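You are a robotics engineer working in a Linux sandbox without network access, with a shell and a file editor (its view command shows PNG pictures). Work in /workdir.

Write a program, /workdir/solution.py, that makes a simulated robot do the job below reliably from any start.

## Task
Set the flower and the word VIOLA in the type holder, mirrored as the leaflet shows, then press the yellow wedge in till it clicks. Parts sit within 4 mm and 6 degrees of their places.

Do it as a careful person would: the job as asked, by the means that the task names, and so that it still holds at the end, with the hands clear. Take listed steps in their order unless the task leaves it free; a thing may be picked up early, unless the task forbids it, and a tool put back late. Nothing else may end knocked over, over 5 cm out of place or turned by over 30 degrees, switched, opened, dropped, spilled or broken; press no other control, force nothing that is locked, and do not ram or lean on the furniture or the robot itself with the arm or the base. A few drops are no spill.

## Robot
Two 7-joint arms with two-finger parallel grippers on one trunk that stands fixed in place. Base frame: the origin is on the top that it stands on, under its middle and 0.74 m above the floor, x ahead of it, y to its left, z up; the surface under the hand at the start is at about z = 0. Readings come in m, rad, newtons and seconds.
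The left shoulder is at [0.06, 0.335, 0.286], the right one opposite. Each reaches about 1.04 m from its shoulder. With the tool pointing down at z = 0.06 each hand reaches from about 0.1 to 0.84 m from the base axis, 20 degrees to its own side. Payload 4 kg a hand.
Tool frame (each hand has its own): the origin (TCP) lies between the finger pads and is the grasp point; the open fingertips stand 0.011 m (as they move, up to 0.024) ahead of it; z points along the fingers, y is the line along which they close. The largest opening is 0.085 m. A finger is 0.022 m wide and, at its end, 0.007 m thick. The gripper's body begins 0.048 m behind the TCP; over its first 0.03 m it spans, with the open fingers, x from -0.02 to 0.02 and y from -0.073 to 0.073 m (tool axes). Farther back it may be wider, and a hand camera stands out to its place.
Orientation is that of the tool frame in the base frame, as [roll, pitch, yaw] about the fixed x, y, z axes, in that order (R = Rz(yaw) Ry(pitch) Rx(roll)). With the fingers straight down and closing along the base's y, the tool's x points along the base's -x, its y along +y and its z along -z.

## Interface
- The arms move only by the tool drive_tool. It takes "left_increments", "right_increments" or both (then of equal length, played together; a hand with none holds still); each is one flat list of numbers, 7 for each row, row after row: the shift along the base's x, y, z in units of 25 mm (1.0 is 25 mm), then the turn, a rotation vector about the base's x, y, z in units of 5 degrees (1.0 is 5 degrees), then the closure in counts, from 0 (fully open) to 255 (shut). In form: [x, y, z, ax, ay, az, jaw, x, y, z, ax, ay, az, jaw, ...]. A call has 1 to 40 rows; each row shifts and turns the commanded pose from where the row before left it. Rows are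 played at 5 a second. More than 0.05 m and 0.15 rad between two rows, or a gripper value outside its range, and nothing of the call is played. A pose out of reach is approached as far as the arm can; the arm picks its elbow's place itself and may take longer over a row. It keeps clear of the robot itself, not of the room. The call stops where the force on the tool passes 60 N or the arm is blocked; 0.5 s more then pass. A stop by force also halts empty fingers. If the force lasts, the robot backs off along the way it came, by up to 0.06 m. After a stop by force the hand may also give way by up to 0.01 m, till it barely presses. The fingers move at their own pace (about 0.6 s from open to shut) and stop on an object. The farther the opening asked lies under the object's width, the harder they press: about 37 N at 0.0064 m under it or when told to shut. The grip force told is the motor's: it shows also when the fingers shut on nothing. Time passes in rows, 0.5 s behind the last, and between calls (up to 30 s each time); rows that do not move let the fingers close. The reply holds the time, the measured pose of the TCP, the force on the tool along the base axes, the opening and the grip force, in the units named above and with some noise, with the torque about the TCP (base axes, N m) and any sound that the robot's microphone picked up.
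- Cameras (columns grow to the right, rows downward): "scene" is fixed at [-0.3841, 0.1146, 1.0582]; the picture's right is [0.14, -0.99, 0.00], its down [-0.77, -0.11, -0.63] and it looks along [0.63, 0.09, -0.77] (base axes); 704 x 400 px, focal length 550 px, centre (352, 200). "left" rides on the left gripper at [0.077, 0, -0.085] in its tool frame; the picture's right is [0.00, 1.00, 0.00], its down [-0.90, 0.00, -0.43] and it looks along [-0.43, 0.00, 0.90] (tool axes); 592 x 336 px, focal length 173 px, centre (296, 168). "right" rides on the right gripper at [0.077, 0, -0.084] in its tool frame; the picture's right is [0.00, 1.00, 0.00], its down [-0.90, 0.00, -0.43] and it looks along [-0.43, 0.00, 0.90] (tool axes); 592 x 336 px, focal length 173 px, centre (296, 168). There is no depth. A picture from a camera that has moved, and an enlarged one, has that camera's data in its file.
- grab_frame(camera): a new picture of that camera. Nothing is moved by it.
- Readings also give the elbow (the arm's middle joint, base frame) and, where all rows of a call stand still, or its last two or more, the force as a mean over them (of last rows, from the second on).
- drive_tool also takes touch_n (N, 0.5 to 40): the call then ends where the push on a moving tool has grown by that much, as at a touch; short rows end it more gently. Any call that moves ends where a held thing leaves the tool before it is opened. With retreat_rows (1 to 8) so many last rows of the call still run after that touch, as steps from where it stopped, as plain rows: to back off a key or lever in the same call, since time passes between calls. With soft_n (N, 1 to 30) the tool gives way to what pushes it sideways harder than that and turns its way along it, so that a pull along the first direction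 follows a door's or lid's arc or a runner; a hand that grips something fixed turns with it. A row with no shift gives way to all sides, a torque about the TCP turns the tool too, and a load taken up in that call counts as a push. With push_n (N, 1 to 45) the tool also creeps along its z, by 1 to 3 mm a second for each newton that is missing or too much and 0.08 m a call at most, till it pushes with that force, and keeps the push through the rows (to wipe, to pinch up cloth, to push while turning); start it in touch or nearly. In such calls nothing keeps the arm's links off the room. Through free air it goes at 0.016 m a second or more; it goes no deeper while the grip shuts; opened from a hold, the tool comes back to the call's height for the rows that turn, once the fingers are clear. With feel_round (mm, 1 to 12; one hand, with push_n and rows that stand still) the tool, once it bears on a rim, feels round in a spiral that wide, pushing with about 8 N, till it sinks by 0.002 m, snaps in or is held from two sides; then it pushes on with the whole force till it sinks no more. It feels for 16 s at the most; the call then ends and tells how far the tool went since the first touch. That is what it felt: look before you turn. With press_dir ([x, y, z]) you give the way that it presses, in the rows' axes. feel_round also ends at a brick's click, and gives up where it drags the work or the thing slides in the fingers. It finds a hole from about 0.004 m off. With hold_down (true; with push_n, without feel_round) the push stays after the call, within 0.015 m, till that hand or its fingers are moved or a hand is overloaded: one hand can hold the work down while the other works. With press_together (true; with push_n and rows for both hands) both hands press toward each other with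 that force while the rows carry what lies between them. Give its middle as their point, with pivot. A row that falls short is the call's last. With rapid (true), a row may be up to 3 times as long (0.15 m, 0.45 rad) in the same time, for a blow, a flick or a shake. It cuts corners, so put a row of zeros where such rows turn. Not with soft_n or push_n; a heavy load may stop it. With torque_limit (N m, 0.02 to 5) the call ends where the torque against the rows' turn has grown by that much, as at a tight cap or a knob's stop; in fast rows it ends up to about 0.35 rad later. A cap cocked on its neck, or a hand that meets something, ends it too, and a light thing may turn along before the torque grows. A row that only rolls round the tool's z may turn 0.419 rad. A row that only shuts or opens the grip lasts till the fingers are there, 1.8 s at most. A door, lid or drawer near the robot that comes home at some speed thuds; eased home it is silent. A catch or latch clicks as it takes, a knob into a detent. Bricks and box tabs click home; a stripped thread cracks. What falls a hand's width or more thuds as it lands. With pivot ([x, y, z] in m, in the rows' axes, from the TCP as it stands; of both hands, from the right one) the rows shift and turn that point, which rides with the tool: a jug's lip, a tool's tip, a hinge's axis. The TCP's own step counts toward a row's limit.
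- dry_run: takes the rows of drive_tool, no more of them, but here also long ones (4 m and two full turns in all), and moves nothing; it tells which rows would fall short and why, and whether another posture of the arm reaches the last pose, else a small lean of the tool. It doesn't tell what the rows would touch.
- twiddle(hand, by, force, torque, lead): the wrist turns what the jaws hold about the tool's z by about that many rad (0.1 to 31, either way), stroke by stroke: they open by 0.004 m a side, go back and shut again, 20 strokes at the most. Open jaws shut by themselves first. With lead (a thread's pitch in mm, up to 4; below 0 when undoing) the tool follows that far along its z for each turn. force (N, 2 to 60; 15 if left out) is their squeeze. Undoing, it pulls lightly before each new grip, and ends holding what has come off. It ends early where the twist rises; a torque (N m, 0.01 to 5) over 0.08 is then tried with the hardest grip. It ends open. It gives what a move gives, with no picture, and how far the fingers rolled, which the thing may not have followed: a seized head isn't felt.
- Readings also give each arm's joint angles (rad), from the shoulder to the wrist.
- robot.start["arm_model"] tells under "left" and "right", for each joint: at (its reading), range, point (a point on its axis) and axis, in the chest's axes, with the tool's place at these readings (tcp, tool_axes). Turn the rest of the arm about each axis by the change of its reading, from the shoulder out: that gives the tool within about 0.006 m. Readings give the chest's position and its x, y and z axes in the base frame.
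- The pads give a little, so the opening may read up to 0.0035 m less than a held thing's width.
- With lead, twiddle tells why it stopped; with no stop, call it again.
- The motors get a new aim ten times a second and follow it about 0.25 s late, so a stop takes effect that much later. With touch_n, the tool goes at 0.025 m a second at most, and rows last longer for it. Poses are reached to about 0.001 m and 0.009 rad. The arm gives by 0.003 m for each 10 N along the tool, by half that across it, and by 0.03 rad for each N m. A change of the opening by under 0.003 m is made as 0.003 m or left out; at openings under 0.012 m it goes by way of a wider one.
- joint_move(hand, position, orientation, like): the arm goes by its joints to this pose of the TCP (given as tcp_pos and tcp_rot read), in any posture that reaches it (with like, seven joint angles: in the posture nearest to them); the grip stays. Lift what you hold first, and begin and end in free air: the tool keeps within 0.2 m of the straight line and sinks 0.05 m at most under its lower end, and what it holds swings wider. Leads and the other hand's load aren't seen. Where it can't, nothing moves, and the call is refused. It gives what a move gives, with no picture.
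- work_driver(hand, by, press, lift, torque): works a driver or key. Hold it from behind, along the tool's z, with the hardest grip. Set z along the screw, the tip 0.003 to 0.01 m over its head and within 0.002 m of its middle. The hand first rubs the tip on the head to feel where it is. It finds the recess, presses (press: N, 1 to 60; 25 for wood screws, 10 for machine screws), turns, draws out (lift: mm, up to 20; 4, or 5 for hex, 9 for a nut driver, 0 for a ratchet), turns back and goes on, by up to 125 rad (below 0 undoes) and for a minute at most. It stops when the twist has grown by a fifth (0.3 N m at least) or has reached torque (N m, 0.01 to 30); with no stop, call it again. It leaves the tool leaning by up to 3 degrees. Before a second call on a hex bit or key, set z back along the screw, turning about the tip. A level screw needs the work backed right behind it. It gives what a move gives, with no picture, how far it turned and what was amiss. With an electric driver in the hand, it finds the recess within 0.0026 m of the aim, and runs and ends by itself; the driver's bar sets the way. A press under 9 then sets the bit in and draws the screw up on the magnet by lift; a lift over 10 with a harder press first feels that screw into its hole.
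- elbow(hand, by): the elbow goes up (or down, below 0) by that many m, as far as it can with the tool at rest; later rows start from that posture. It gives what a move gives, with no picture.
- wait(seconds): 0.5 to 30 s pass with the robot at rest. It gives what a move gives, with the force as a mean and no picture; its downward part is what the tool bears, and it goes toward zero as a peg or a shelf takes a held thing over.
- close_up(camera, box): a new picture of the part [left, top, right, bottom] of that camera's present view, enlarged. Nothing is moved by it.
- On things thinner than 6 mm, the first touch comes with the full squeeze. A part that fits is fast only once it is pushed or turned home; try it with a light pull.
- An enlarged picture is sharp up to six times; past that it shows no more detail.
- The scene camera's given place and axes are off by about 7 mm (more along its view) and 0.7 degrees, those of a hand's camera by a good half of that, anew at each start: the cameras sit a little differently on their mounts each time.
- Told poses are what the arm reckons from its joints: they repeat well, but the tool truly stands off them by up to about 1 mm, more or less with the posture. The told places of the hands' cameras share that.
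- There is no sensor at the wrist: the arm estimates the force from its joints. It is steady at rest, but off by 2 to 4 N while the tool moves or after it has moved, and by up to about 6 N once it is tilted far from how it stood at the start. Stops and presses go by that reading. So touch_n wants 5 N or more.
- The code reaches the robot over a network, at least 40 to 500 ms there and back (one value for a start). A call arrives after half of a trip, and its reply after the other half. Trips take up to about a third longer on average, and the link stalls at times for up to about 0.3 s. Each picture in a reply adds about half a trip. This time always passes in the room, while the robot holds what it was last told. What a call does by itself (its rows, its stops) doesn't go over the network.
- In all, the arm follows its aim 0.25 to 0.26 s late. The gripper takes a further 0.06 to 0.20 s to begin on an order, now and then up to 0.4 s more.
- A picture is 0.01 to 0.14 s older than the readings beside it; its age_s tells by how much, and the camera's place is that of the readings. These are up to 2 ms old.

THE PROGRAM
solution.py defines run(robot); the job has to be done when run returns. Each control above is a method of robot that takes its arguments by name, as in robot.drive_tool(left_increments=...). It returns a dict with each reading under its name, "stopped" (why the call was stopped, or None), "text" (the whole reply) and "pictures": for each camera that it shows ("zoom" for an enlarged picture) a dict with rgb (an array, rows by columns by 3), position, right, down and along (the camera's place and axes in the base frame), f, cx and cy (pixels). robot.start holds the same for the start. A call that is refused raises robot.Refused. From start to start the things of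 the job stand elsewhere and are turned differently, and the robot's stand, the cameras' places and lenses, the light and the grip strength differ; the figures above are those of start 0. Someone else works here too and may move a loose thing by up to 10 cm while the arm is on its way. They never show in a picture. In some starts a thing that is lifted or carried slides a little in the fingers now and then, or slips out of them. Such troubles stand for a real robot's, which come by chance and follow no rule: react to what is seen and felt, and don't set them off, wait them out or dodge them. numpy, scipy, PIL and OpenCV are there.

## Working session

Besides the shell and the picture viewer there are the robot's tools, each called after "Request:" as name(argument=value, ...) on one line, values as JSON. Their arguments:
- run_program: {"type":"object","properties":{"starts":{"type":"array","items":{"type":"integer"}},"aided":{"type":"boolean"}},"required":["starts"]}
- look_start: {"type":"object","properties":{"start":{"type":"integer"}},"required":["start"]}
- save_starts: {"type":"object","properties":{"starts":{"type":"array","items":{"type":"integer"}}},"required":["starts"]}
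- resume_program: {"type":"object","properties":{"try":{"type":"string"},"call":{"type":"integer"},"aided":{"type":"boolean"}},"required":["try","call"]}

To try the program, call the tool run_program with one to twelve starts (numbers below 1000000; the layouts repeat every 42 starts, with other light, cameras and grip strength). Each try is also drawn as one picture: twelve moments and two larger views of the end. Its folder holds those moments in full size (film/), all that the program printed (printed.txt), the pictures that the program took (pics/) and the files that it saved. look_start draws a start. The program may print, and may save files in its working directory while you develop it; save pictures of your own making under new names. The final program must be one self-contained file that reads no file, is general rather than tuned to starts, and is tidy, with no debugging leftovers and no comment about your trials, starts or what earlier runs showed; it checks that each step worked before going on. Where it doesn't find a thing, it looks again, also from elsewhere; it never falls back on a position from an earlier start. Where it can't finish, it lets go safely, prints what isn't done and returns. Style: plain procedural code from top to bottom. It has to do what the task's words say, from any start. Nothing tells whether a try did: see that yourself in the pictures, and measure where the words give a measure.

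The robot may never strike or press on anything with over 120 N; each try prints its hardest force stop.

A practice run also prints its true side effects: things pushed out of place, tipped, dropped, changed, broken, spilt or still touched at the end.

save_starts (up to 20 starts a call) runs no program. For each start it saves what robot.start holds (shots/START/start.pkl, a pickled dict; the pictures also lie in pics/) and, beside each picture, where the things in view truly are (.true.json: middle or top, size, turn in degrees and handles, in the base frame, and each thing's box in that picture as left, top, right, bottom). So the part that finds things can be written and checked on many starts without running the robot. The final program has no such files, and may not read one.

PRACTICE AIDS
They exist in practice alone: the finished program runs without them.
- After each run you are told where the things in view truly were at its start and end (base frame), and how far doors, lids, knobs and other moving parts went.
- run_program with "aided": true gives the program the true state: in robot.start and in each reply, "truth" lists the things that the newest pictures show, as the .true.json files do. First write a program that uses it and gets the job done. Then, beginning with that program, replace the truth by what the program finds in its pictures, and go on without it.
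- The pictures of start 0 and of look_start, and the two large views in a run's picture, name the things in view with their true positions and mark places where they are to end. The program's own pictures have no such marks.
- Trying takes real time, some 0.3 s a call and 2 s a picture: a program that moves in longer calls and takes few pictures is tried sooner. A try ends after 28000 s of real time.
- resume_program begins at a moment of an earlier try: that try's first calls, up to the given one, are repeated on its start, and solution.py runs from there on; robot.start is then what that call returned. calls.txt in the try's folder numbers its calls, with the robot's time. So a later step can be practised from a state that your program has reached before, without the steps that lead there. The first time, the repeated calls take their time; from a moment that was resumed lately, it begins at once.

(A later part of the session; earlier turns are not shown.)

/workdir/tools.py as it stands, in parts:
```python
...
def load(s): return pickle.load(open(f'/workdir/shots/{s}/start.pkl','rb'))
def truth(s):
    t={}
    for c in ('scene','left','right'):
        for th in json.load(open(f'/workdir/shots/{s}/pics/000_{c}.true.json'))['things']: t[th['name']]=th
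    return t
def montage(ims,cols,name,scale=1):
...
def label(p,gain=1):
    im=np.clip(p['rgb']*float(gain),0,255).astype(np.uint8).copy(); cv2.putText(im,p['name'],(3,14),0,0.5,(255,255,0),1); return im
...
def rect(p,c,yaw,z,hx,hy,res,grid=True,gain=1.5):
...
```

View /workdir/tmp/m1.png

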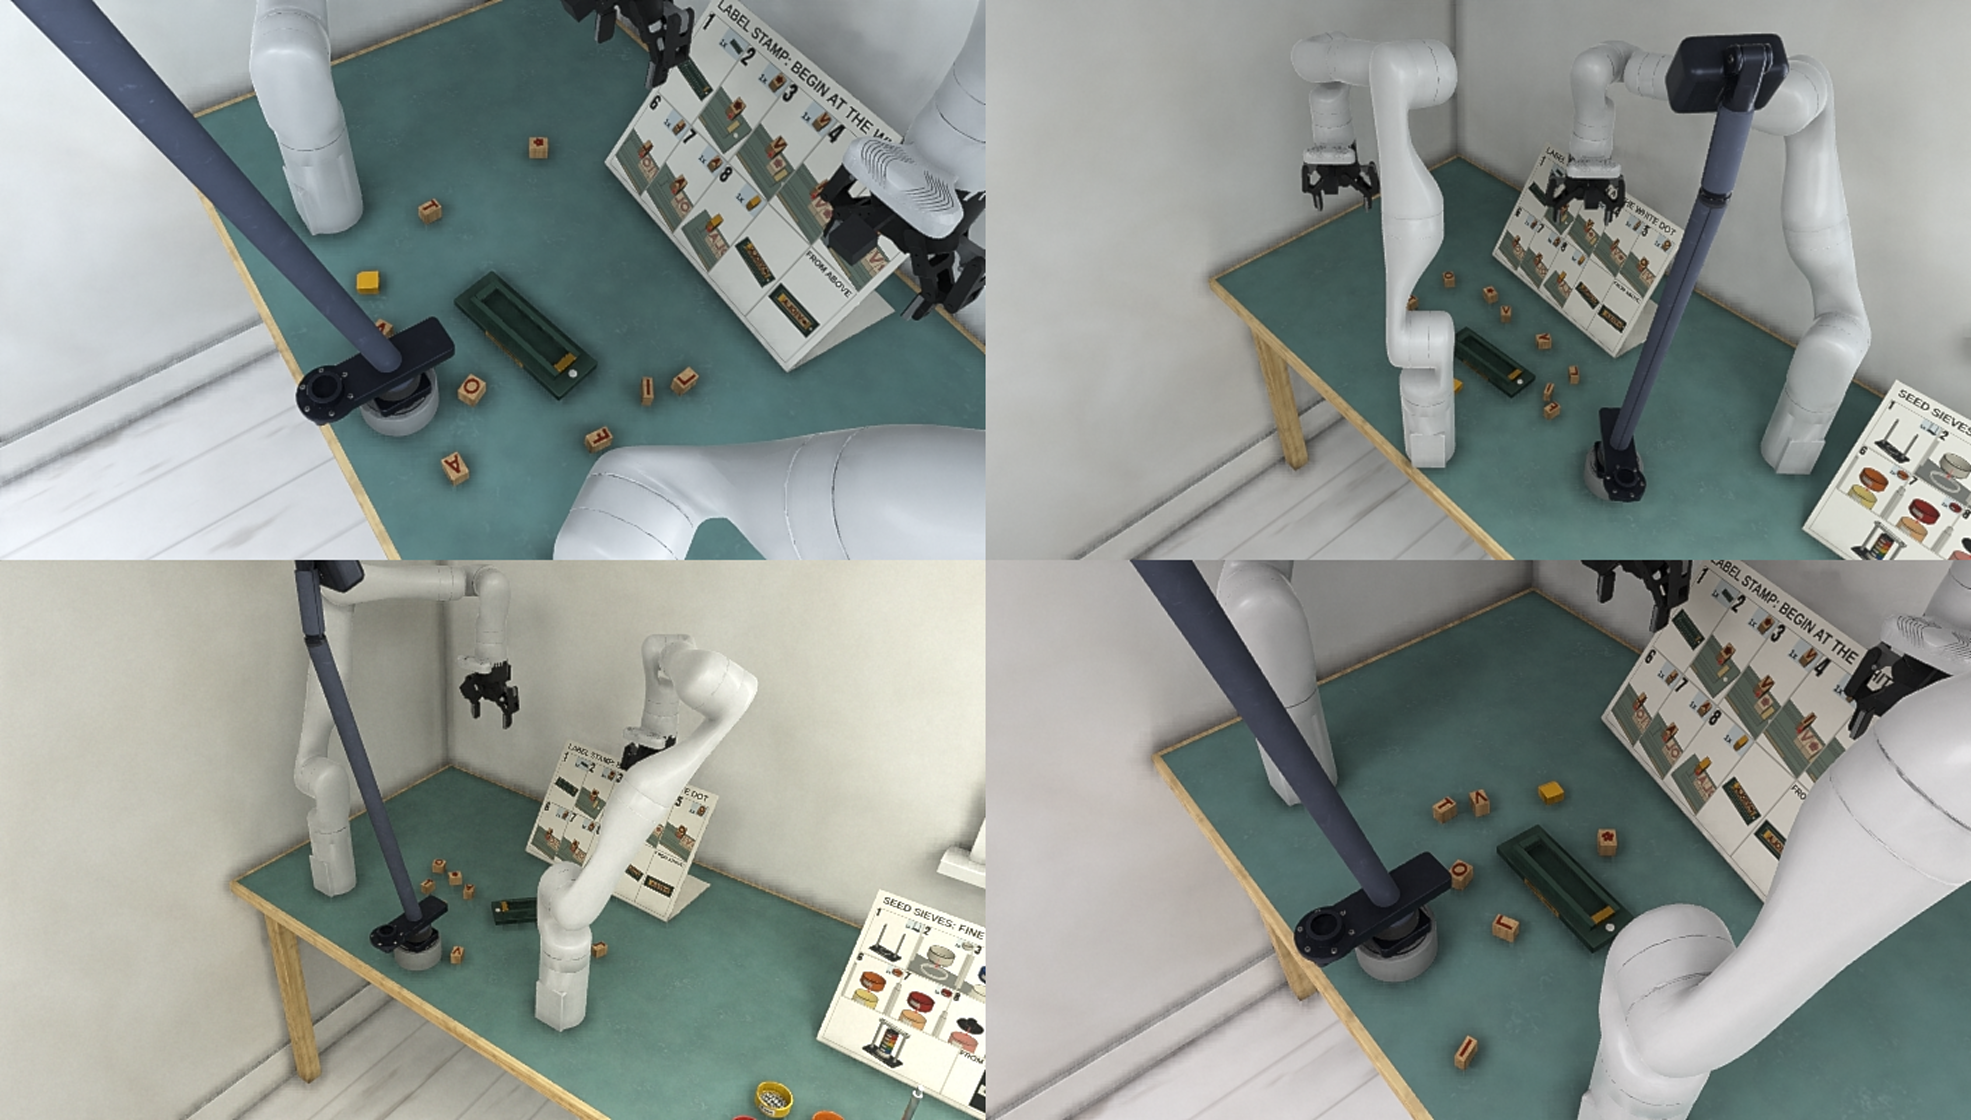

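```bash
cd /workdir; python -c "
from tools import *
ims=[]
for s in [0,5,6,8,11,16,22,29]:
    d=load(s); 
    ims.append(rect(d['pictures']['scene'],[0.2,0],-np.pi/2,0,1.0,0.7,0.0042,grid=False,gain=1))
    for c in [(0,0),(0.06,0.33),(0.06,-0.33)]:
        for r in (0.045,0.4): cv2.circle(ims[-1],(int((1-c[1])/0.0042),int((0.9-c[0])/0.0042)),int(r/0.0042),(255,0,0),1)
montage(ims,4,'tmp/m1.png')
for s in range(32):
    t=truth(s); print(s,[(t[k]['centre'][:2],t[k]['yaw']) for k in ('letter t block','letter f block') if k in t],len(t),end='; ')
"
```

```text
0 [([0.437, 0.397], -131.0), ([0.14, 0.1], -141.0)] 11; 1 [([0.437, 0.398], -131.0), ([0.14, 0.1], -141.0)] 11; 2 [([0.178, 0.14], -86.0)] 10; 3 [([0.228, 0.19], -86.0), ([0.228, -0.23], -96.0)] 11; 4 [([0.178, 0.34], -86.0), ([0.178, -0.08], -96.0)] 11; 5 [([0.178, 0.14], -86.0), ([0.178, -0.28], -96.0)] 11; 6 [([0.437, 0.397], -131.0), ([0.14, 0.1], -141.0)] 11; 7 [([0.437, 0.397], -131.0), ([0.14, 0.1], -141.0)] 11; 8 [([0.178, 0.14], -86.0)] 8; 9 [([0.178, 0.24], -86.0), ([0.178, -0.18], -96.0)] 11; 10 [([0.228, 0.29], -86.0), ([0.228, -0.13], -96.0)] 11; 11 [([0.178, 0.39], -86.0), ([0.178, -0.03], -96.0)] 11; 12 [([0.178, 0.34], -86.0), ([0.178, -0.08], -96.0)] 11; 13 [([0.178, -0.13], -96.0)] 10; 14 [([0.437, 0.397], -131.0), ([0.14, 0.1], -141.0)] 11; 15 [([0.228, 0.39], -86.0), ([0.228, -0.03], -96.0)] 11; 16 [] 9; 17 [([0.178, 0.24], -86.0), ([0.178, -0.18], -96.0)] 11; 18 [([0.228, 0.19], -86.0), ([0.228, -0.23], -96.0)] 11; 19 [([0.228, 0.09], -86.0), ([0.228, -0.33], -96.0)] 11; 20 [([0.178, 0.04], -86.0)] 9; 21 [([0.228, 0.09], -86.0)] 10; 22 [([0.437, 0.397], -131.0), ([0.14, 0.1], -141.0)] 11; 23 [([0.228, -0.33], -96.0)] 10; 24 [([0.437, 0.397], -131.0), ([0.14, 0.1], -141.0)] 11; 25 [([0.178, 0.14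], -86.0), ([0.178, -0.28], -96.0)] 11; 26 [([0.178, 0.14], -86.0)] 10; 27 [([0.437, 0.397], -131.0), ([0.14, 0.1], -141.0)] 11; 28 [([0.178, -0.03], -96.0)] 10; 29 [([0.178, 0.39], -86.0), ([0.178, -0.03], -96.0)] 11; 30 [([0.178, 0.04], -86.0), ([0.178, -0.38], -96.0)] 11; 31 [([0.228, 0.29], -86.0), ([0.228, -0.13], -96.0)] 11; 
```

View /workdir/tmp/m1.png

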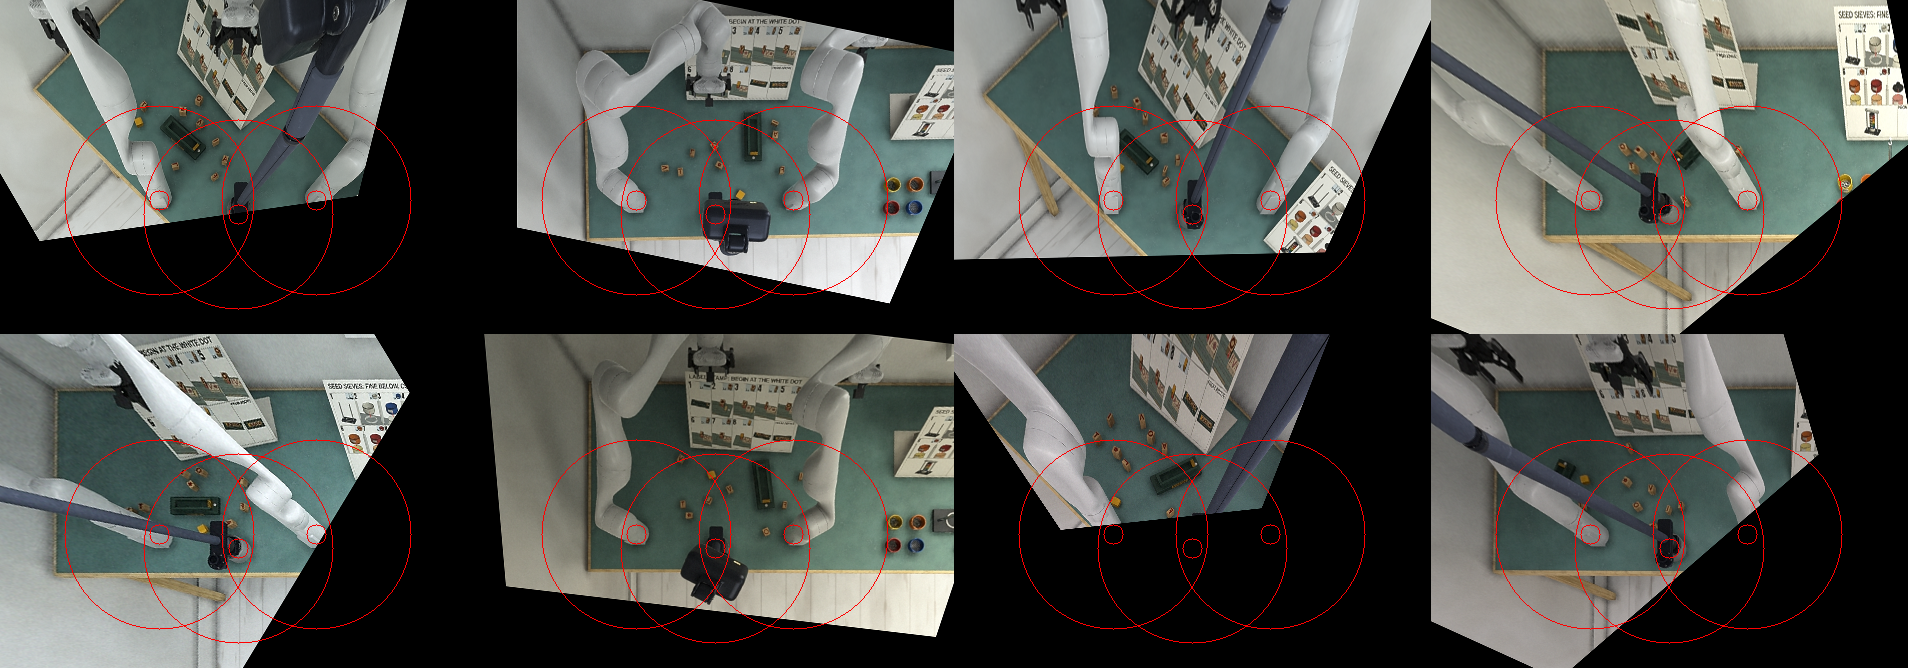

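```bash
cd /workdir; cat > kin0.py <<'E'
from tools import *
from scipy.spatial.transform import Rotation as Rot
np.set_printoptions(precision=4,suppress=True,linewidth=150)
for s in (0,5,9):
  d=load(s)
  for h in ('left','right'):
    m=d['arm_model'][h]; P=np.array(m['point']); A=np.array(m['axis']); A/=np.linalg.norm(A,axis=1)[:,None]; t=np.array(m['tcp']); R=np.array(m['tool_axes']).T
    for i in range(7):
        r=Rot.from_rotvec(-A[i]*m['at'][i]).as_matrix()
        P[i+1:]=(P[i+1:]-P[i])@r.T+P[i]; A[i+1:]=A[i+1:]@r.T; t=r@(t-P[i])+P[i]; R=r@R
    print(h); print(np.hstack([P+d['chest position'],A])); print(t+d['chest position'],R.ravel())
E
python kin0.py
```

```text
left
[[ 0.0599  0.3302  0.1575  0.      0.     -1.    ]
 [ 0.0599  0.3356  0.2858  0.0001  1.      0.    ]
 [ 0.0599  0.342   0.4962  0.      0.      1.    ]
 [ 0.0599  0.3356  0.7066 -0.      1.     -0.0001]
 [ 0.0598  0.3292  0.915  -0.0001  0.0001  1.    ]
 [ 0.0598  0.329   1.0209 -0.0001  1.     -0.0001]
 [ 0.0597  0.3289  1.1884 -0.0001  0.0001  1.    ]]
[0.0598 0.329  1.3304] [-1.      0.0001 -0.0001 -0.0001 -1.      0.0001 -0.0001  0.0001  1.    ]
right
[[ 0.0599 -0.3298  0.1575  0.      0.      1.    ]
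 [ 0.0599 -0.3351  0.2858 -0.      1.      0.    ]
 [ 0.0599 -0.3415  0.4962  0.0001 -0.     -1.    ]
 [ 0.0598 -0.3352  0.7066 -0.      1.     -0.    ]
 [ 0.0598 -0.3288  0.9151  0.0001 -0.     -1.    ]
 [ 0.0598 -0.3286  1.021   0.      1.      0.0001]
 [ 0.0597 -0.3285  1.1884  0.0001  0.0001 -1.    ]]
[ 0.0596 -0.3285  1.3305] [-1.     -0.0001 -0.0001  0.0001 -1.     -0.0001 -0.0001 -0.0001  1.    ]
left
[[ 0.06    0.3302  0.1573  0.      0.     -1.    ]
 [ 0.06    0.3356  0.2856 -0.      1.      0.    ]
 [ 0.06    0.3419  0.496  -0.      0.0001  1.    ]
 [ 0.06    0.3356  0.7064 -0.0001  1.     -0.    ]
 [ 0.06    0.3292  0.9148 -0.     -0.      1.    ]
 [ 0.06    0.329   1.0208 -0.0001  1.     -0.    ]
 [ 0.06    0.3289  1.1883  0.     -0.0001  1.    ]]
[0.06   0.3289 1.3303] [-1.      0.      0.     -0.     -1.     -0.0001  0.     -0.0001  1.    ]
right
[[ 0.06   -0.3298  0.1573  0.      0.      1.    ]
 [ 0.06   -0.3352  0.2856  0.      1.      0.    ]
 [ 0.06   -0.3415  0.496   0.     -0.     -1.    ]
 [ 0.06   -0.3353  0.7064 -0.      1.      0.    ]
 [ 0.06   -0.3288  0.9148 -0.      0.     -1.    ]
 [ 0.06   -0.3287  1.0207 -0.0001  1.      0.    ]
 [ 0.06   -0.3285  1.1882 -0.0001  0.     -1.    ]]
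[ 0.0601 -0.3285  1.3302] [-1.      0.      0.0001 -0.     -1.     -0.      0.0001 -0.      1.    ]
left
[[ 0.06    0.3302  0.1575  0.      0.     -1.    ]
 [ 0.06    0.3356  0.2858  0.0001  1.      0.    ]
 [ 0.06    0.3419  0.4962  0.0001  0.      1.    ]
 [ 0.06    0.3356  0.7066  0.0001  1.      0.    ]
 [ 0.0599  0.3292  0.9151  0.0001 -0.      1.    ]
 [ 0.06    0.3291  1.021   0.0001  1.     -0.    ]
 [ 0.06    0.3289  1.1885  0.0001 -0.0001  1.    ]]
[0.06   0.329  1.3305] [-1.     -0.0001  0.0001  0.0001 -1.     -0.0001  0.0001 -0.0001  1.    ]
right
[[ 0.06   -0.3298  0.1575  0.      0.      1.    ]
 [ 0.06   -0.3352  0.2858 -0.      1.      0.    ]
 [ 0.06   -0.3416  0.4962  0.     -0.     -1.    ]
 [ 0.06   -0.3352  0.7066 -0.      1.      0.    ]
 [ 0.0599 -0.3288  0.915   0.     -0.     -1.    ]
 [ 0.0599 -0.3286  1.0209 -0.      1.      0.    ]
 [ 0.0599 -0.3284  1.1883  0.      0.     -1.    ]]
[ 0.0599 -0.3284  1.3304] [-1.      0.0001 -0.     -0.0001 -1.     -0.     -0.     -0.      1.    ]
```

```bash
cd /workdir; cat > kin.py <<'E'
import numpy as np, cv2
from scipy.spatial.transform import Rotation as Rot
HANDS=('left','right')
ARMS={}
def about(axis, angle):
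    """Rotation matrices about the x, y or z axis (0, 1, 2), for one angle or an array of them."""
    c, s = np.cos(angle), np.sin(angle)
    m = np.zeros(np.shape(angle) + (3, 3))
    i, j = (axis + 1) % 3, (axis + 2) % 3
    m[..., axis, axis], m[..., i, i], m[..., j, j], m[..., i, j], m[..., j, i] = 1, c, c, -s, s
    return m
def wrap(a): return (a+np.pi)%(2*np.pi)-np.pi
def pose_of(R,p):
    T=np.zeros(np.shape(R)[:-2]+(4,4)); T[...,:3,:3]=R; T[...,:3,3]=p; T[...,3,3]=1; return T
def read_arm(model, chest):
    points, axes = np.vstack([model['point'], model['tcp']]), np.array(model['axis'])
    for i in range(7):
        back = Rot.from_rotvec(-axes[i] * model['at'][i]).as_matrix()
        points[i + 1:] = (points[i + 1:] - points[i]) @ back.T + points[i]
        axes[i + 1:] = axes[i + 1:] @ back.T
    return {'points': points + chest, 'sense': np.sign(axes.sum(1)), 'range': np.array(model['range'])}
def link_frames(hand, q):
    arm = ARMS[hand]
    q = np.atleast_2d(q) * arm['sense']
    R, p, frames = np.eye(3), arm['points'][0], []
    for i in range(7):
        R = R @ about(1 if i % 2 else 2, q[:, i])
        frames.append(pose_of(R, p))
        p = p + R @ (arm['points'][i + 1] - arm['points'][i])
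    return np.stack(frames + [pose_of(R @ about(2, np.pi), p)], 1)
def settle(hand, q, goals, rounds=3):
    for _ in range(rounds):
        F = link_frames(hand, q)
        axes = np.stack([F[:, i, :3, 1 if i % 2 else 2] for i in range(7)], 1) * ARMS[hand]['sense'][:, None]
        J = np.concatenate([np.cross(axes, F[:, 7:, :3, 3] - F[:, :7, :3, 3]), 0.3 * axes], 2)
        turn = 0.5 * np.cross(F[:, 7, :3, :3], goals[..., :3, :3], axis=-2).sum(-1)
        miss = np.concatenate([goals[..., :3, 3] - F[:, 7, :3, 3], 0.3 * turn], 1)
        q = q + (J @ np.linalg.solve(J.transpose(0, 2, 1) @ J + 1e-4 * np.eye(6), miss[..., None]))[..., 0]
    return q, np.linalg.norm(miss, axis=1)
def postures(hand, goal, swivels=np.radians(np.arange(-70,71,10))):
    arm = ARMS[hand]; P=arm['points']
    upper, fore, last = P[3,2]-P[1,2], P[5,2]-P[3,2], P[7,2]-P[5,2]
    shoulder=np.array([P[0,0],P[0,1],P[1,2]])
    span=goal[:3,3]-last*goal[:3,2]-shoulder; d=np.linalg.norm(span)
    if not upper-fore<d<upper+fore-0.005: return np.zeros((0,7))
    bend=np.arccos((d*d-upper**2-fore**2)/(2*upper*fore))
    lift=np.arctan2(fore*np.sin(bend),upper+fore*np.cos(bend))
    R3=about(2,np.arctan2(span[1],span[0]))@about(1,np.arccos(span[2]/d))@about(2,swivels)@about(1,-lift)
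    R7=(R3@about(1,bend)).transpose(0,2,1)@goal[:3,:3]@about(2,np.pi)
    def zyz(R,s): return np.stack([np.arctan2(s*R[:,1,2],s*R[:,0,2]),s*np.arccos(np.clip(R[:,2,2],-1,1)),np.arctan2(s*R[:,2,1],-s*R[:,2,0])],1)
    q=np.vstack([np.column_stack([zyz(R3,a),np.full(len(R3),bend),zyz(R7,b)]) for a in (1,-1) for b in (1,-1)])*arm['sense']
    q,miss=settle(hand,q,goal)
    q=wrap(q)
    return q[(miss<0.003)&(np.abs(q)<arm['range'][:,1]-0.04).all(1)]
E
cat kin.py > explib.py; cat >> explib.py <<'E'
S={}
def init(robot):
    S['s']=robot.start; S['r']=robot
    for h in HANDS: ARMS[h]=read_arm(robot.start['arm_model'][h],robot.start['chest position'])
def pose(h): s=S['s']; return pose_of(Rot.from_euler('xyz',s[h+'_tcp_rot']).as_matrix(),s[h+'_tcp_pos'])
def joints(h): return np.array(S['s'][h+'_joint angles'])
def report(tag,h,T):
    s=S['s']; T1=pose(h)
    print(tag,h,'t',s['t'],np.round(T[:3,3],4),'err',np.round(T1[:3,3]-T[:3,3],4),np.round(Rot.from_matrix(T1[:3,:3]@T[:3,:3].T).as_rotvec(),3),s['stopped'],s[h+'_joint angles'],'F',s[h+'_contact_force'],s[h+'_finger_gap'],s[h+'_finger_force'])
def move(h,T,jaw=0,step=0.04,extra=0,**kw):
    T0=pose(h); d=T[:3,3]-T0[:3,3]; r=Rot.from_matrix(T[:3,:3]@T0[:3,:3].T).as_rotvec()
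    n=int(max(1,np.ceil(np.linalg.norm(d)/step),np.ceil(np.linalg.norm(r)/0.13)))
    row=list(d/n/0.025)+list(np.degrees(r/n)/5)+[jaw]
    S['s']=S['r'].drive_tool(**{h+'_increments':[float(x) for x in row*n+[0,0,0,0,0,0,jaw]*extra]},**kw)
    report('move',h,T); return S['s']
def jaws(h,jaw):
    S['s']=S['r'].drive_tool(**{h+'_increments':[0,0,0,0,0,0,jaw]}); report('jaw %d'%jaw,h,pose(h))
def jq(h,q):
    T=link_frames(h,q)[0,7]
    try: S['s']=S['r'].joint_move(hand=h,position=[float(x) for x in T[:3,3]],orientation=[float(x) for x in Rot.from_matrix(T[:3,:3]).as_euler('xyz')],like=[float(x) for x in q])
    except S['r'].Refused as e: print('refused',e,np.round(q,2)); return False
    report('jmove',h,T); print('      dq',np.round(joints(h)-q,3)); return True
def go(h,T):
    Q=postures(h,T)
    if not len(Q): print('no ik',h,T[:3,3]); return False
    el=link_frames(h,Q)[:,3,:3,3]
    c=np.abs(Q-joints(h)).sum(1)*0.1-el[:,2]*3-np.minimum(np.hypot(el[:,0],el[:,1]),0.25)*10+np.abs(Q[:,2])*.3+np.abs(Q[:,4])*.3
    return jq(h,Q[np.argmin(c)])
def down(p,yaw=0,tilt=0): return pose_of(about(2,np.radians(yaw))@about(1,np.radians(tilt))@np.diag([-1,1,-1.]),p)
CAM=np.array([0.077,0,-0.085])
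def view(X,dist,yaw,tilt=0,off=0):
    T=down([0,0,0],yaw,tilt); a=about(1,np.radians(-off))@[0,0,1]
    T[:3,3]=np.array(X)-T[:3,:3]@(CAM+dist*a); return T
PARK=np.array([0,-0.3,0,1.2,0,1.7,0])
def zoom(h,X,width):
    T=pose(h); R=T[:3,:3]; c=T[:3,3]+R@CAM
    r,d,a=R@[0,1,0],R@[-0.9026,0,-0.4305],R@[-0.4305,0,0.9026]
    f=172.6
    v=np.array(X)-c; z=v@a; u0=296+f*(v@r)/z; v0=168+f*(v@d)/z; w=min(296,max(f*width/z,592/6)/2); hh=w*336/592
    u0=np.clip(u0,w,592-w); v0=np.clip(v0,hh,336-hh)
    return box(h,[u0-w,v0-hh,u0+w,v0+hh])
def box(h,b):
    r=S['r'].close_up(camera=h,box=[int(round(x)) for x in b]); return keep(h,r['pictures']['zoom'])
def grab(h): return keep(h,S['r'].grab_frame(camera=h)['pictures'][h])
import pickle
LOG=[]
def keep(h,p):
    p=dict(p); p['hand']=h; p['state']={k:v for k,v in S['s'].items() if k not in('pictures','text')}; p['name']='%d%s'%(len(LOG),h[0]); LOG.append(p); return p
def save(): pickle.dump((LOG,S['r'].start),open('log.pkl','wb'))
E
cp explib.py solution.py; cat >> solution.py <<'E'
def run(robot):
    init(robot)
    T={t['name']:t for t in robot.start['truth']}
    H=np.array(T['type holder']['centre'])
    try:
      for h,o in (('left','right'),('right','left')):
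        jq(o,PARK)
        for yaw in (0,90,170,-90):
            if go(h,view(H,0.22,yaw,0,8)):
                move(h,pose(h),extra=2); zoom(h,H,0.26 if yaw in (0,170) else 0.4)
        go(h,view(H,0.22,0,0,8)@pose_of(np.eye(3),[-0.03,0,0]))
        box(h,[190,180,402,300]); grab(h)
        if h=='left':
            for j in (60,110,150,170,200,255):
                jaws(h,j); box(h,[226,170,366,250])
            jaws(h,0)
    finally: save()
E
```

```text
(no output)
```

Request:
run_program(starts=[19,12,17], aided=true)

```text
start 19: the program ran to its end; ended at 108 s after 45 calls; force stops 0; side effects: none; picture: runs/007_start19/film.png
truly, at the start (base frame, m): type holder middle [0.242, -0.079, 0.014], turned 99.0 degrees; flower block middle [0.123, -0.133, 0.013], turned 94.0 degrees; letter v block middle [0.186, 0.066, 0.013], turned -86.0 degrees; letter i block middle [0.364, -0.114, 0.013], turned 138.0 degrees; letter o block middle [0.332, -0.064, 0.013], turned 100.0 degrees; letter l block middle [0.343, -0.227, 0.013], turned 82.0 degrees; letter a block middle [0.145, -0.014, 0.013], turned -125.0 degrees; yellow wedge middle [0.379, -0.01, 0.008], turned 108.0 degrees; leaflet middle [0.567, -0.111, 0.133], turned -80.0 degrees; letter t block middle [0.228, 0.09, 0.013], turned -86.0 degrees; letter f block middle [0.228, -0.33, 0.013], turned -96.0 degrees
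truly, at the end (base frame, m): type holder middle [0.242, -0.079, 0.014], turned 99.0 degrees; flower block middle [0.123, -0.133, 0.013], turned 94.0 degrees; letter v block middle [0.186, 0.066, 0.013], turned -86.0 degrees; letter i block middle [0.364, -0.114, 0.013], turned 138.0 degrees; letter o block middle [0.332, -0.064, 0.013], turned 100.0 degrees; letter l block middle [0.343, -0.227, 0.013], turned 82.0 degrees; letter a block middle [0.145, -0.014, 0.013], turned -125.0 degrees; yellow wedge middle [0.379, -0.01, 0.008], turned 108.0 degrees; letter t block middle [0.228, 0.09, 0.013], turned -86.0 degrees; leaflet middle [0.567, -0.111, 0.133], turned -80.0 degrees; letter f block middle [0.228, -0.33, 0.013], turned -96.0 degrees
, 0.967, 1.932] F [0.1, -0.9, 1.7] 0.0182 0.0
jaw 255 left t 55.0 [ 0.3186 -0.0793  0.1467] err [0. 0. 0.] [0. 0. 0.] None [0.784, 0.604, -0.346, 1.609, 0.234, 0.967, 1.932] F [0.1, -1.0, 1.6] 0.0 19.1
jaw 0 left t 56.6 [ 0.3186 -0.0793  0.1466] err [0. 0. 0.] [0. 0. 0.] None [0.784, 0.604, -0.344, 1.611, 0.234, 0.967, 1.932] F [0.0, -1.0, 1.6] 0.0848 0.0
jmove left t 63.0 [0.3415 0.3287 0.618 ] err [0.0001 0.0002 0.    ] [-0.     0.001 -0.003] None [0.021, -0.3, 0.012, 1.199, 0.005, 1.7, -0.003] F [2.9, -3.9, 1.6] 0.0848 0.1
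      dq [ 0.021  0.     0.012 -0.001  0.005  0.    -0.003]
jmove right t 70.5 [ 0.2884 -0.079   0.1469] err [-0.0002 -0.0002 -0.0007] [ 0.002 -0.002 -0.002] None [0.834, 0.304, 0.007, 2.094, -0.003, 0.742, 2.314] F [1.4, -1.0, 1.8] 0.0851 0.0
      dq [ 0.005 -0.     0.006  0.002 -0.003 -0.004  0.   ]
move right t 71.8 [ 0.2882 -0.0792  0.1462] err [0.0002 0.0002 0.0003] [0. 0. 0.] None [0.834, 0.304, 0.007, 2.094, -0.003, 0.742, 2.314] F [1.5, -0.9, 1.7] 0.0851 0.1
jmove right t 86.8 [ 0.242  -0.0326  0.1469] err [-0.0003 -0.0004  0.0006] [ 0.002 -0.001  0.002] None [1.047, 0.318, 0.04, 2.066, -0.021, 0.756, -2.564] F [-0.4, -0.5, -0.3] 0.0851 0.0
      dq [ 0.029 -0.003  0.039  0.002 -0.021 -0.     0.024]
move right t 88.0 [ 0.2417 -0.033   0.1475] err [0.0001 0.     0.    ] [0. 0. 0.] None [1.047, 0.318, 0.04, 2.066, -0.021, 0.756, -2.564] F [-0.5, -0.5, -0.2] 0.0851 0.0
jmove right t 92.8 [ 0.1963 -0.0709  0.1469] err [-0.0003  0.     -0.0002] [-0.001  0.001 -0.003] None [1.042, 0.22, -0.047, 2.224, 0.012, 0.702, -1.274] F [-0.4, 1.5, 0.3] 0.0851 0.1
      dq [-0.041  0.004 -0.048 -0.002  0.012  0.002 -0.018]
move right t 94.1 [ 0.196  -0.0709  0.1467] err [0.0001 0.0001 0.    ] [0. 0. 0.] None [1.042, 0.22, -0.047, 2.222, 0.012, 0.702, -1.276] F [-0.6, 1.6, 0.3] 0.0851 0.1
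jmove right t 100.8 [ 0.242  -0.1254  0.1469] err [-0.0001 -0.     -0.0002] [-0.002 -0.002 -0.002] None [0.806, 0.18, -0.04, 2.278, 0.014, 0.684, 0.714] F [-1.5, 0.2, 1.4] 0.0851 0.1
      dq [-0.034  0.001 -0.041 -0.     0.014 -0.001 -0.019]
move right t 102.0 [ 0.2419 -0.1254  0.1467] err [0.     0.0001 0.0001] [ 0.002 -0.    -0.   ] None [0.806, 0.18, -0.04, 2.278, 0.014, 0.684, 0.714] F [-1.3, 0.1, 1.2] 0.0851 0.0
jmove right t 107.7 [ 0.3184 -0.079   0.1469] err [ 0.0003 -0.     -0.0002] [-0.001  0.005 -0.002] None [0.728, 0.347, -0.047, 2.025, 0.019, 0.775, 2.354] F [-1.1, -0.8, 0.9] 0.0851 0.1
      dq [-0.039  0.004 -0.048 -0.004  0.019  0.005 -0.021]

start 12: the program ran to its end; ended at 109 s after 45 calls; force stops 0; side effects: none; picture: runs/007_start12/film.png
truly, at the start (base frame, m): type holder middle [0.207, 0.153, 0.014], turned -94.0 degrees; flower block middle [0.131, 0.147, 0.013], turned 30.0 degrees; letter v block middle [0.211, -0.007, 0.013], turned -1.0 degrees; letter i block middle [0.037, 0.148, 0.013], turned -95.0 degrees; letter o block middle [0.271, -0.028, 0.013], turned -164.0 degrees; letter l block middle [0.064, 0.227, 0.013], turned 90.0 degrees; letter a block middle [0.118, -0.038, 0.013], turned 25.0 degrees; yellow wedge middle [0.311, 0.094, 0.008], turned -106.0 degrees; leaflet middle [0.536, 0.114, 0.133], turned -73.0 degrees; letter t block middle [0.178, 0.34, 0.013], turned -86.0 degrees; letter f block middle [0.178, -0.08, 0.013], turned -96.0 degrees
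truly, at the end (base frame, m): type holder middle [0.207, 0.153, 0.014], turned -94.0 degrees; flower block middle [0.131, 0.147, 0.013], turned 30.0 degrees; letter v block middle [0.211, -0.007, 0.013], turned -1.0 degrees; letter i block middle [0.037, 0.148, 0.013], turned -95.0 degrees; letter o block middle [0.271, -0.028, 0.013], turned -164.0 degrees; letter l block middle [0.064, 0.227, 0.013], turned 90.0 degrees; letter a block middle [0.118, -0.038, 0.013], turned 25.0 degrees; yellow wedge middle [0.311, 0.094, 0.008], turned -106.0 degrees; letter t block middle [0.178, 0.34, 0.013], turned -86.0 degrees; leaflet middle [0.536, 0.114, 0.133], turned -73.0 degrees; letter f block middle [0.178, -0.08, 0.013], turned -96.0 degrees
e [0.616, 0.202, -0.059, 2.248, 0.023, 0.691, 2.447] F [-2.0, -0.8, 1.9] 0.0184 0.1
jaw 255 left t 56.9 [0.2832 0.1533 0.1468] err [0. 0. 0.] [0. 0. 0.] None [0.616, 0.202, -0.059, 2.248, 0.023, 0.691, 2.447] F [-1.9, -0.8, 2.0] 0.0 32.4
jaw 0 left t 58.4 [0.2832 0.1533 0.1468] err [0. 0. 0.] [0. 0. 0.] None [0.616, 0.202, -0.059, 2.248, 0.023, 0.691, 2.447] F [-2.0, -0.8, 2.0] 0.085 0.1
jmove left t 66.3 [0.3414 0.3286 0.618 ] err [ 0.0001 -0.0008  0.    ] [ 0.003 -0.001 -0.   ] None [-0.007, -0.3, -0.007, 1.201, 0.0, 1.698, 0.0] F [0.1, 0.3, -0.5] 0.085 0.1
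      dq [-0.007  0.    -0.007  0.001  0.    -0.002  0.   ]
jmove right t 71.8 [0.2534 0.153  0.1469] err [ 0.0002 -0.0004 -0.0001] [-0.     0.002 -0.001] None [0.871, 0.719, -0.55, 1.468, 0.401, 1.07, 1.639] F [-1.8, 0.8, 0.6] 0.0853 0.0
      dq [-0.013  0.006 -0.024  0.001  0.016  0.004 -0.011]
move right t 73.0 [0.2536 0.1526 0.1468] err [ 0.0002  0.     -0.0001] [0. 0. 0.] None [0.871, 0.719, -0.548, 1.466, 0.401, 1.07, 1.637] F [-1.8, 1.3, 0.3] 0.0853 0.1
jmove right t 77.6 [0.207  0.1994 0.1469] err [-0.0005  0.      0.0001] [-0.     0.002  0.002] None [0.85, 0.895, -0.916, 1.339, 0.71, 1.246, 2.911] F [0.3, 1.6, 0.3] 0.0853 0.1
      dq [ 0.001 -0.001  0.002 -0.    -0.004 -0.001  0.002]
move right t 78.8 [0.2065 0.1994 0.147 ] err [0.0002 0.     0.0001] [ 0.     0.    -0.002] None [0.85, 0.895, -0.916, 1.339, 0.71, 1.246, 2.911] F [0.3, 1.5, 0.3] 0.0853 0.1
jmove right t 93.8 [0.1613 0.1611 0.1469] err [0.0001 0.0002 0.    ] [ 0.001 -0.     0.002] None [0.946, 0.73, -0.719, 1.534, 0.522, 1.077, -1.963] F [-0.2, 2.0, 0.8] 0.0853 0.1
      dq [ 0.03  -0.02   0.063  0.    -0.048 -0.02   0.04 ]
move right t 95.0 [0.1614 0.1613 0.1469] err [ 0.0001 -0.0001 -0.0001] [0. 0. 0.] None [0.946, 0.73, -0.719, 1.534, 0.522, 1.077, -1.963] F [-0.3, 2.0, 0.7] 0.0853 0.1
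jmove right t 101.5 [0.207  0.1066 0.1469] err [-0.0003  0.0003  0.0001] [ 0.002 -0.004 -0.004] None [0.857, 0.611, -0.602, 1.688, 0.41, 0.967, -0.042] F [-1.2, 2.0, 1.1] 0.0853 0.0
      dq [ 0.003 -0.002  0.     0.002  0.004 -0.003 -0.008]
move right t 102.7 [0.2067 0.1069 0.147 ] err [0.     0.0001 0.    ] [0. 0. 0.] None [0.857, 0.611, -0.602, 1.688, 0.41, 0.969, -0.042] F [-1.2, 2.0, 1.1] 0.0853 0.1
jmove right t 109.0 [0.2834 0.153  0.1469] err [ 0.0003  0.     -0.0003] [-0.003  0.002  0.002] None [0.953, 0.698, -0.314, 1.422, 0.229, 1.059, 1.834] F [-2.0, 1.0, 0.8] 0.0853 0.0
      dq [-0.03   0.008 -0.05  -0.004  0.036  0.008 -0.023]

start 17: the program ran to its end; ended at 119 s after 45 calls; force stops 0; side effects: none; picture: runs/007_start17/film.png
truly, at the start (base frame, m): type holder middle [0.19, -0.045, 0.014], turned 88.0 degrees; flower block middle [0.301, -0.034, 0.013], turned -117.0 degrees; letter v block middle [0.334, 0.217, 0.013], turned -59.0 degrees; letter i block middle [0.271, -0.161, 0.013], turned 102.0 degrees; letter o block middle [0.154, 0.104, 0.013], turned -43.0 degrees; letter l block middle [0.344, 0.145, 0.013], turned -151.0 degrees; letter a block middle [0.032, 0.102, 0.013], turned -81.0 degrees; yellow wedge middle [0.258, 0.177, 0.008], turned -149.0 degrees; leaflet middle [0.567, -0.035, 0.133], turned -91.0 degrees; letter f block middle [0.178, -0.18, 0.013], turned -96.0 degrees; letter t block middle [0.178, 0.24, 0.013], turned -86.0 degrees
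truly, at the end (base frame, m): type holder middle [0.19, -0.045, 0.014], turned 88.0 degrees; flower block middle [0.301, -0.034, 0.013], turned -117.0 degrees; letter v block middle [0.334, 0.217, 0.013], turned -59.0 degrees; letter i block middle [0.271, -0.161, 0.013], turned 102.0 degrees; letter o block middle [0.154, 0.104, 0.013], turned -43.0 degrees; letter l block middle [0.344, 0.145, 0.013], turned -151.0 degrees; letter a block middle [0.032, 0.102, 0.013], turned -81.0 degrees; yellow wedge middle [0.258, 0.177, 0.008], turned -149.0 degrees; letter f block middle [0.178, -0.18, 0.013], turned -96.0 degrees; leaflet middle [0.567, -0.035, 0.133], turned -91.0 degrees; letter t block middle [0.178, 0.24, 0.013], turned -86.0 degrees
 -0.01, 0.853, 2.086] F [0.9, 0.2, -0.3] 0.0185 0.0
jaw 255 left t 65.9 [ 0.2662 -0.0447  0.1467] err [0. 0. 0.] [0. 0. 0.] None [1.08, 0.464, 0.021, 1.819, -0.01, 0.853, 2.086] F [0.9, 0.2, -0.3] 0.0 26.6
jaw 0 left t 67.6 [ 0.2662 -0.0447  0.1467] err [0. 0. 0.] [0. 0. 0.] None [1.08, 0.464, 0.021, 1.819, -0.01, 0.853, 2.086] F [0.9, 0.2, -0.3] 0.0851 0.1
jmove left t 74.5 [0.3413 0.3285 0.6181] err [-0.0004 -0.0001 -0.0003] [-0.     0.001 -0.002] None [0.01, -0.3, 0.003, 1.199, 0.005, 1.702, -0.003] F [0.0, -0.1, 1.0] 0.0851 0.0
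      dq [ 0.01   0.     0.003 -0.001  0.005  0.002 -0.003]
jmove right t 81.4 [ 0.2364 -0.045   0.1469] err [-0.0002 -0.0003 -0.0003] [ 0.004 -0.002 -0.002] None [0.953, 0.297, -0.075, 2.107, 0.033, 0.735, 2.093] F [1.1, -1.3, -1.4] 0.0851 0.0
      dq [-0.06   0.    -0.076  0.003  0.033 -0.006 -0.036]
move right t 82.6 [ 0.2362 -0.0453  0.1466] err [0.0002 0.0002 0.0003] [-0.    -0.001  0.   ] None [0.953, 0.297, -0.075, 2.107, 0.033, 0.735, 2.093] F [1.2, -1.3, -1.5] 0.0851 0.0
jmove right t 97.7 [0.19   0.0014 0.1469] err [0.0002 0.     0.    ] [ 0.002 -0.004  0.006] None [1.225, 0.332, 0.038, 2.046, -0.014, 0.761, -2.745] F [0.1, 0.1, -0.6] 0.0851 0.1
      dq [ 0.031 -0.003  0.037  0.004 -0.014 -0.003  0.019]
move right t 98.9 [0.1902 0.0014 0.1469] err [0.     0.0001 0.    ] [0. 0. 0.] None [1.225, 0.332, 0.038, 2.046, -0.014, 0.761, -2.745] F [0.1, 0.0, -0.5] 0.0851 0.1
jmove right t 103.7 [ 0.1443 -0.0369  0.1469] err [-0.0005  0.0001  0.    ] [ 0.002  0.002 -0.001] None [1.276, 0.239, -0.012, 2.192, 0.003, 0.709, -1.466] F [1.0, -0.5, -1.1] 0.0851 0.0
      dq [-0.011 -0.001 -0.013  0.001  0.003 -0.001 -0.005]
move right t 104.9 [ 0.1438 -0.0368  0.1469] err [ 0.      0.     -0.0001] [0. 0. 0.] None [1.276, 0.239, -0.012, 2.192, 0.003, 0.709, -1.466] F [1.0, -0.5, -0.9] 0.0851 0.0
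jmove right t 111.6 [ 0.19   -0.0914  0.1469] err [ 0.      0.0005 -0.0005] [ 0.     0.004 -0.005] None [0.988, 0.182, -0.089, 2.279, 0.021, 0.684, 0.476] F [0.7, -1.3, -1.6] 0.0851 0.1
      dq [-0.081  0.006 -0.09  -0.004  0.021  0.001 -0.028]
move right t 112.9 [ 0.19   -0.0909  0.1464] err [0. 0. 0.] [0. 0. 0.] None [0.988, 0.182, -0.089, 2.279, 0.021, 0.684, 0.475] F [0.9, -1.3, -1.6] 0.0851 0.0
jmove right t 118.8 [ 0.2664 -0.045   0.1469] err [ 0.0002 -0.     -0.0001] [-0.004 -0.     0.   ] None [0.887, 0.332, -0.07, 2.049, 0.037, 0.764, 2.161] F [-1.1, -0.6, -1.9] 0.0851 0.0
      dq [-0.054  0.004 -0.071 -0.005  0.037  0.005 -0.04 ]
```

```bash
cd /workdir; ls runs runs/007*; cut -c1-220 runs/007*/printed.txt | head -30
```

```text
runs:
002_start1
004_start2
005_start2
006_start2
007_start12
007_start17
007_start19

runs/007_start12:
calls.txt
film
film.png
log.pkl
pics
printed.txt
solution.py

runs/007_start17:
calls.txt
film
film.png
log.pkl
pics
printed.txt
solution.py

runs/007_start19:
calls.txt
film
film.png
log.pkl
pics
printed.txt
solution.py
jmove right t 7.6 [ 0.3414 -0.3286  0.6181] err [ 0.0001 -0.0005 -0.0004] [ 0.001  0.001 -0.002] None [-0.012, -0.3, -0.003, 1.201, -0.005, 1.7, 0.003] F [-0.9, 3.3, -0.7] 0.0853 0.0
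      dq [-0.012  0.    -0.003  0.001 -0.005  0.     0.003]
jmove left t 12.4 [0.2534 0.153  0.1469] err [-0.0004  0.0005  0.0003] [0.002 0.    0.004] None [0.677, 0.157, -0.068, 2.307, 0.019, 0.681, 2.379] F [-2.3, -0.6, -0.4] 0.0853 0.0
      dq [-0.061  0.001 -0.07  -0.002  0.019  0.005 -0.027]
move left t 13.7 [0.253  0.1535 0.1472] err [0.0001 0.     0.    ] [0. 0. 0.] None [0.677, 0.157, -0.068, 2.306, 0.019, 0.681, 2.379] F [-2.4, -0.6, -0.4] 0.0853 0.1
jmove left t 19.1 [0.207  0.1994 0.1469] err [-0.0002 -0.0005  0.0003] [-0.002  0.002 -0.003] None [0.757, 0.012, 0.038, 2.477, -0.003, 0.651, 0.86] F [-0.5, 0.7, 0.0] 0.0853 0.2
      dq [ 0.034 -0.003  0.034  0.001 -0.003  0.001  0.008]
move left t 20.2 [0.2068 0.1989 0.1472] err [0. 0. 0.] [-0.     0.    -0.002] None [0.757, 0.012, 0.038, 2.477, -0.003, 0.653, 0.86] F [-0.5, 0.7, 0.0] 0.0853 0.0
jmove left t 26.1 [0.1613 0.1611 0.1469] err [-0.      0.     -0.0003] [ 0.003 -0.004 -0.003] None [0.922, 0.019, -0.112, 2.473, 0.012, 0.649, -0.864] F [0.3, 1.4, -0.4] 0.0853 0.0
      dq [-0.105  0.003 -0.116 -0.003  0.012 -0.001 -0.015]
move left t 27.3 [0.1613 0.1611 0.1466] err [0. 0. 0.] [0. 0. 0.] None [0.92, 0.019, -0.112, 2.473, 0.012, 0.649, -0.864] F [0.3, 1.4, -0.4] 0.0853 0.1
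jmove left t 33.1 [0.207  0.1066 0.1469] err [ 0.0001 -0.0002  0.0004] [-0.002  0.004 -0.002] None [1.026, 0.166, 0.052, 2.295, -0.019, 0.682, -2.527] F [-4.3, 1.2, -0.2] 0.0853 0.1
      dq [ 0.041 -0.001  0.05  -0.    -0.019  0.002  0.027]
move left t 34.4 [0.2071 0.1064 0.1473] err [-0.0001  0.      0.0001] [0. 0. 0.] None [1.026, 0.166, 0.052, 2.295, -0.019, 0.682, -2.527] F [-4.2, 1.3, -0.2] 0.0853 0.0
jmove left t 49.7 [0.2834 0.153  0.1469] err [-0.0005  0.      0.0001] [ 0.002 -0.001  0.004] None [0.618, 0.201, -0.059, 2.246, 0.023, 0.693, 2.445] F [-1.7, -1.1, 1.6] 0.0853 0.1
      dq [-0.049 -0.    -0.06  -0.001  0.023 -0.    -0.032]
jaw 60 left t 51.0 [0.2831 0.1533 0.1469] err [0. 0. 0.] [0. 0. 0.] None [0.616, 0.201, -0.059, 2.248, 0.023, 0.693, 2.447] F [-2.0, -0.8, 2.0] 0.0652 0.0
jaw 110 left t 52.2 [0.2831 0.1533 0.1469] err [0. 0. 0.] [0. 0. 0.] None [0.616, 0.201, -0.059, 2.248, 0.023, 0.693, 2.447] F [-2.0, -0.8, 2.0] 0.0482 0.0
jaw 150 left t 53.4 [0.2832 0.1533 0.1469] err [0. 0. 0.] [0. 0. 0.] None [0.616, 0.202, -0.059, 2.248, 0.023, 0.693, 2.447] F [-2.0, -0.8, 2.0] 0.0353 0.1
jaw 170 left t 54.6 [0.2832 0.1533 0.1468] err [0. 0. 0.] [0. 0. 0.] None [0.616, 0.202, -0.059, 2.248, 0.023, 0.693, 2.447] F [-2.0, -0.8, 2.0] 0.0284 0.1
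jaw 200 left t 55.7 [0.2832 0.1533 0.1468] err [0. 0. 0.] [0. 0. 0.] None [0.616, 0.202, -0.059, 2.248, 0.023, 0.691, 2.447] F [-2.0, -0.8, 1.9] 0.0184 0.1
jaw 255 left t 56.9 [0.2832 0.1533 0.1468] err [0. 0. 0.] [0. 0. 0.] None [0.616, 0.202, -0.059, 2.248, 0.023, 0.691, 2.447] F [-1.9, -0.8, 2.0] 0.0 32.4
jaw 0 left t 58.4 [0.2832 0.1533 0.1468] err [0. 0. 0.] [0. 0. 0.] None [0.616, 0.202, -0.059, 2.248, 0.023, 0.691, 2.447] F [-2.0, -0.8, 2.0] 0.085 0.1
jmove left t 66.3 [0.3414 0.3286 0.618 ] err [ 0.0001 -0.0008  0.    ] [ 0.003 -0.001 -0.   ] None [-0.007, -0.3, -0.007, 1.201, 0.0, 1.698, 0.0] F [0.1, 0.3, -0.5] 0.085 0.1
      dq [-0.007  0.    -0.007  0.001  0.    -0.002  0.   ]
jmove right t 71.8 [0.2534 0.153  0.1469] err [ 0.0002 -0.0004 -0.0001] [-0.     0.002 -0.001] None [0.871, 0.719, -0.55, 1.468, 0.401, 1.07, 1.639] F [-1.8, 0.8, 0.6] 0.0853 0.0
      dq [-0.013  0.006 -0.024  0.001  0.016  0.004 -0.011]
move right t 73.0 [0.2536 0.1526 0.1468] err [ 0.0002  0.     -0.0001] [0. 0. 0.] None [0.871, 0.719, -0.548, 1.466, 0.401, 1.07, 1.637] F [-1.8, 1.3, 0.3] 0.0853 0.1
jmove right t 77.6 [0.207  0.1994 0.1469] err [-0.0005  0.      0.0001] [-0.     0.002  0.002] None [0.85, 0.895, -0.916, 1.339, 0.71, 1.246, 2.911] F [0.3, 1.6, 0.3] 0.0853 0.1
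      dq [ 0.001 -0.001  0.002 -0.    -0.004 -0.001  0.002]
```

```bash
cd /workdir; cat >> tools.py <<'E'
def log(run): return pickle.load(open(f'/workdir/runs/{run}/log.pkl','rb'))
E
python -c "
from tools import *
L,st=log('007_start19')
montage([label(p,1.2) for p in L[:12]],3,'tmp/m1.png',1)
montage([label(log('007_start%d'%s)[0][i],2) for s in (19,12,17) for i in (4,16)],2,'tmp/m2.png',1.5)
"
```

```text
(no output)
```

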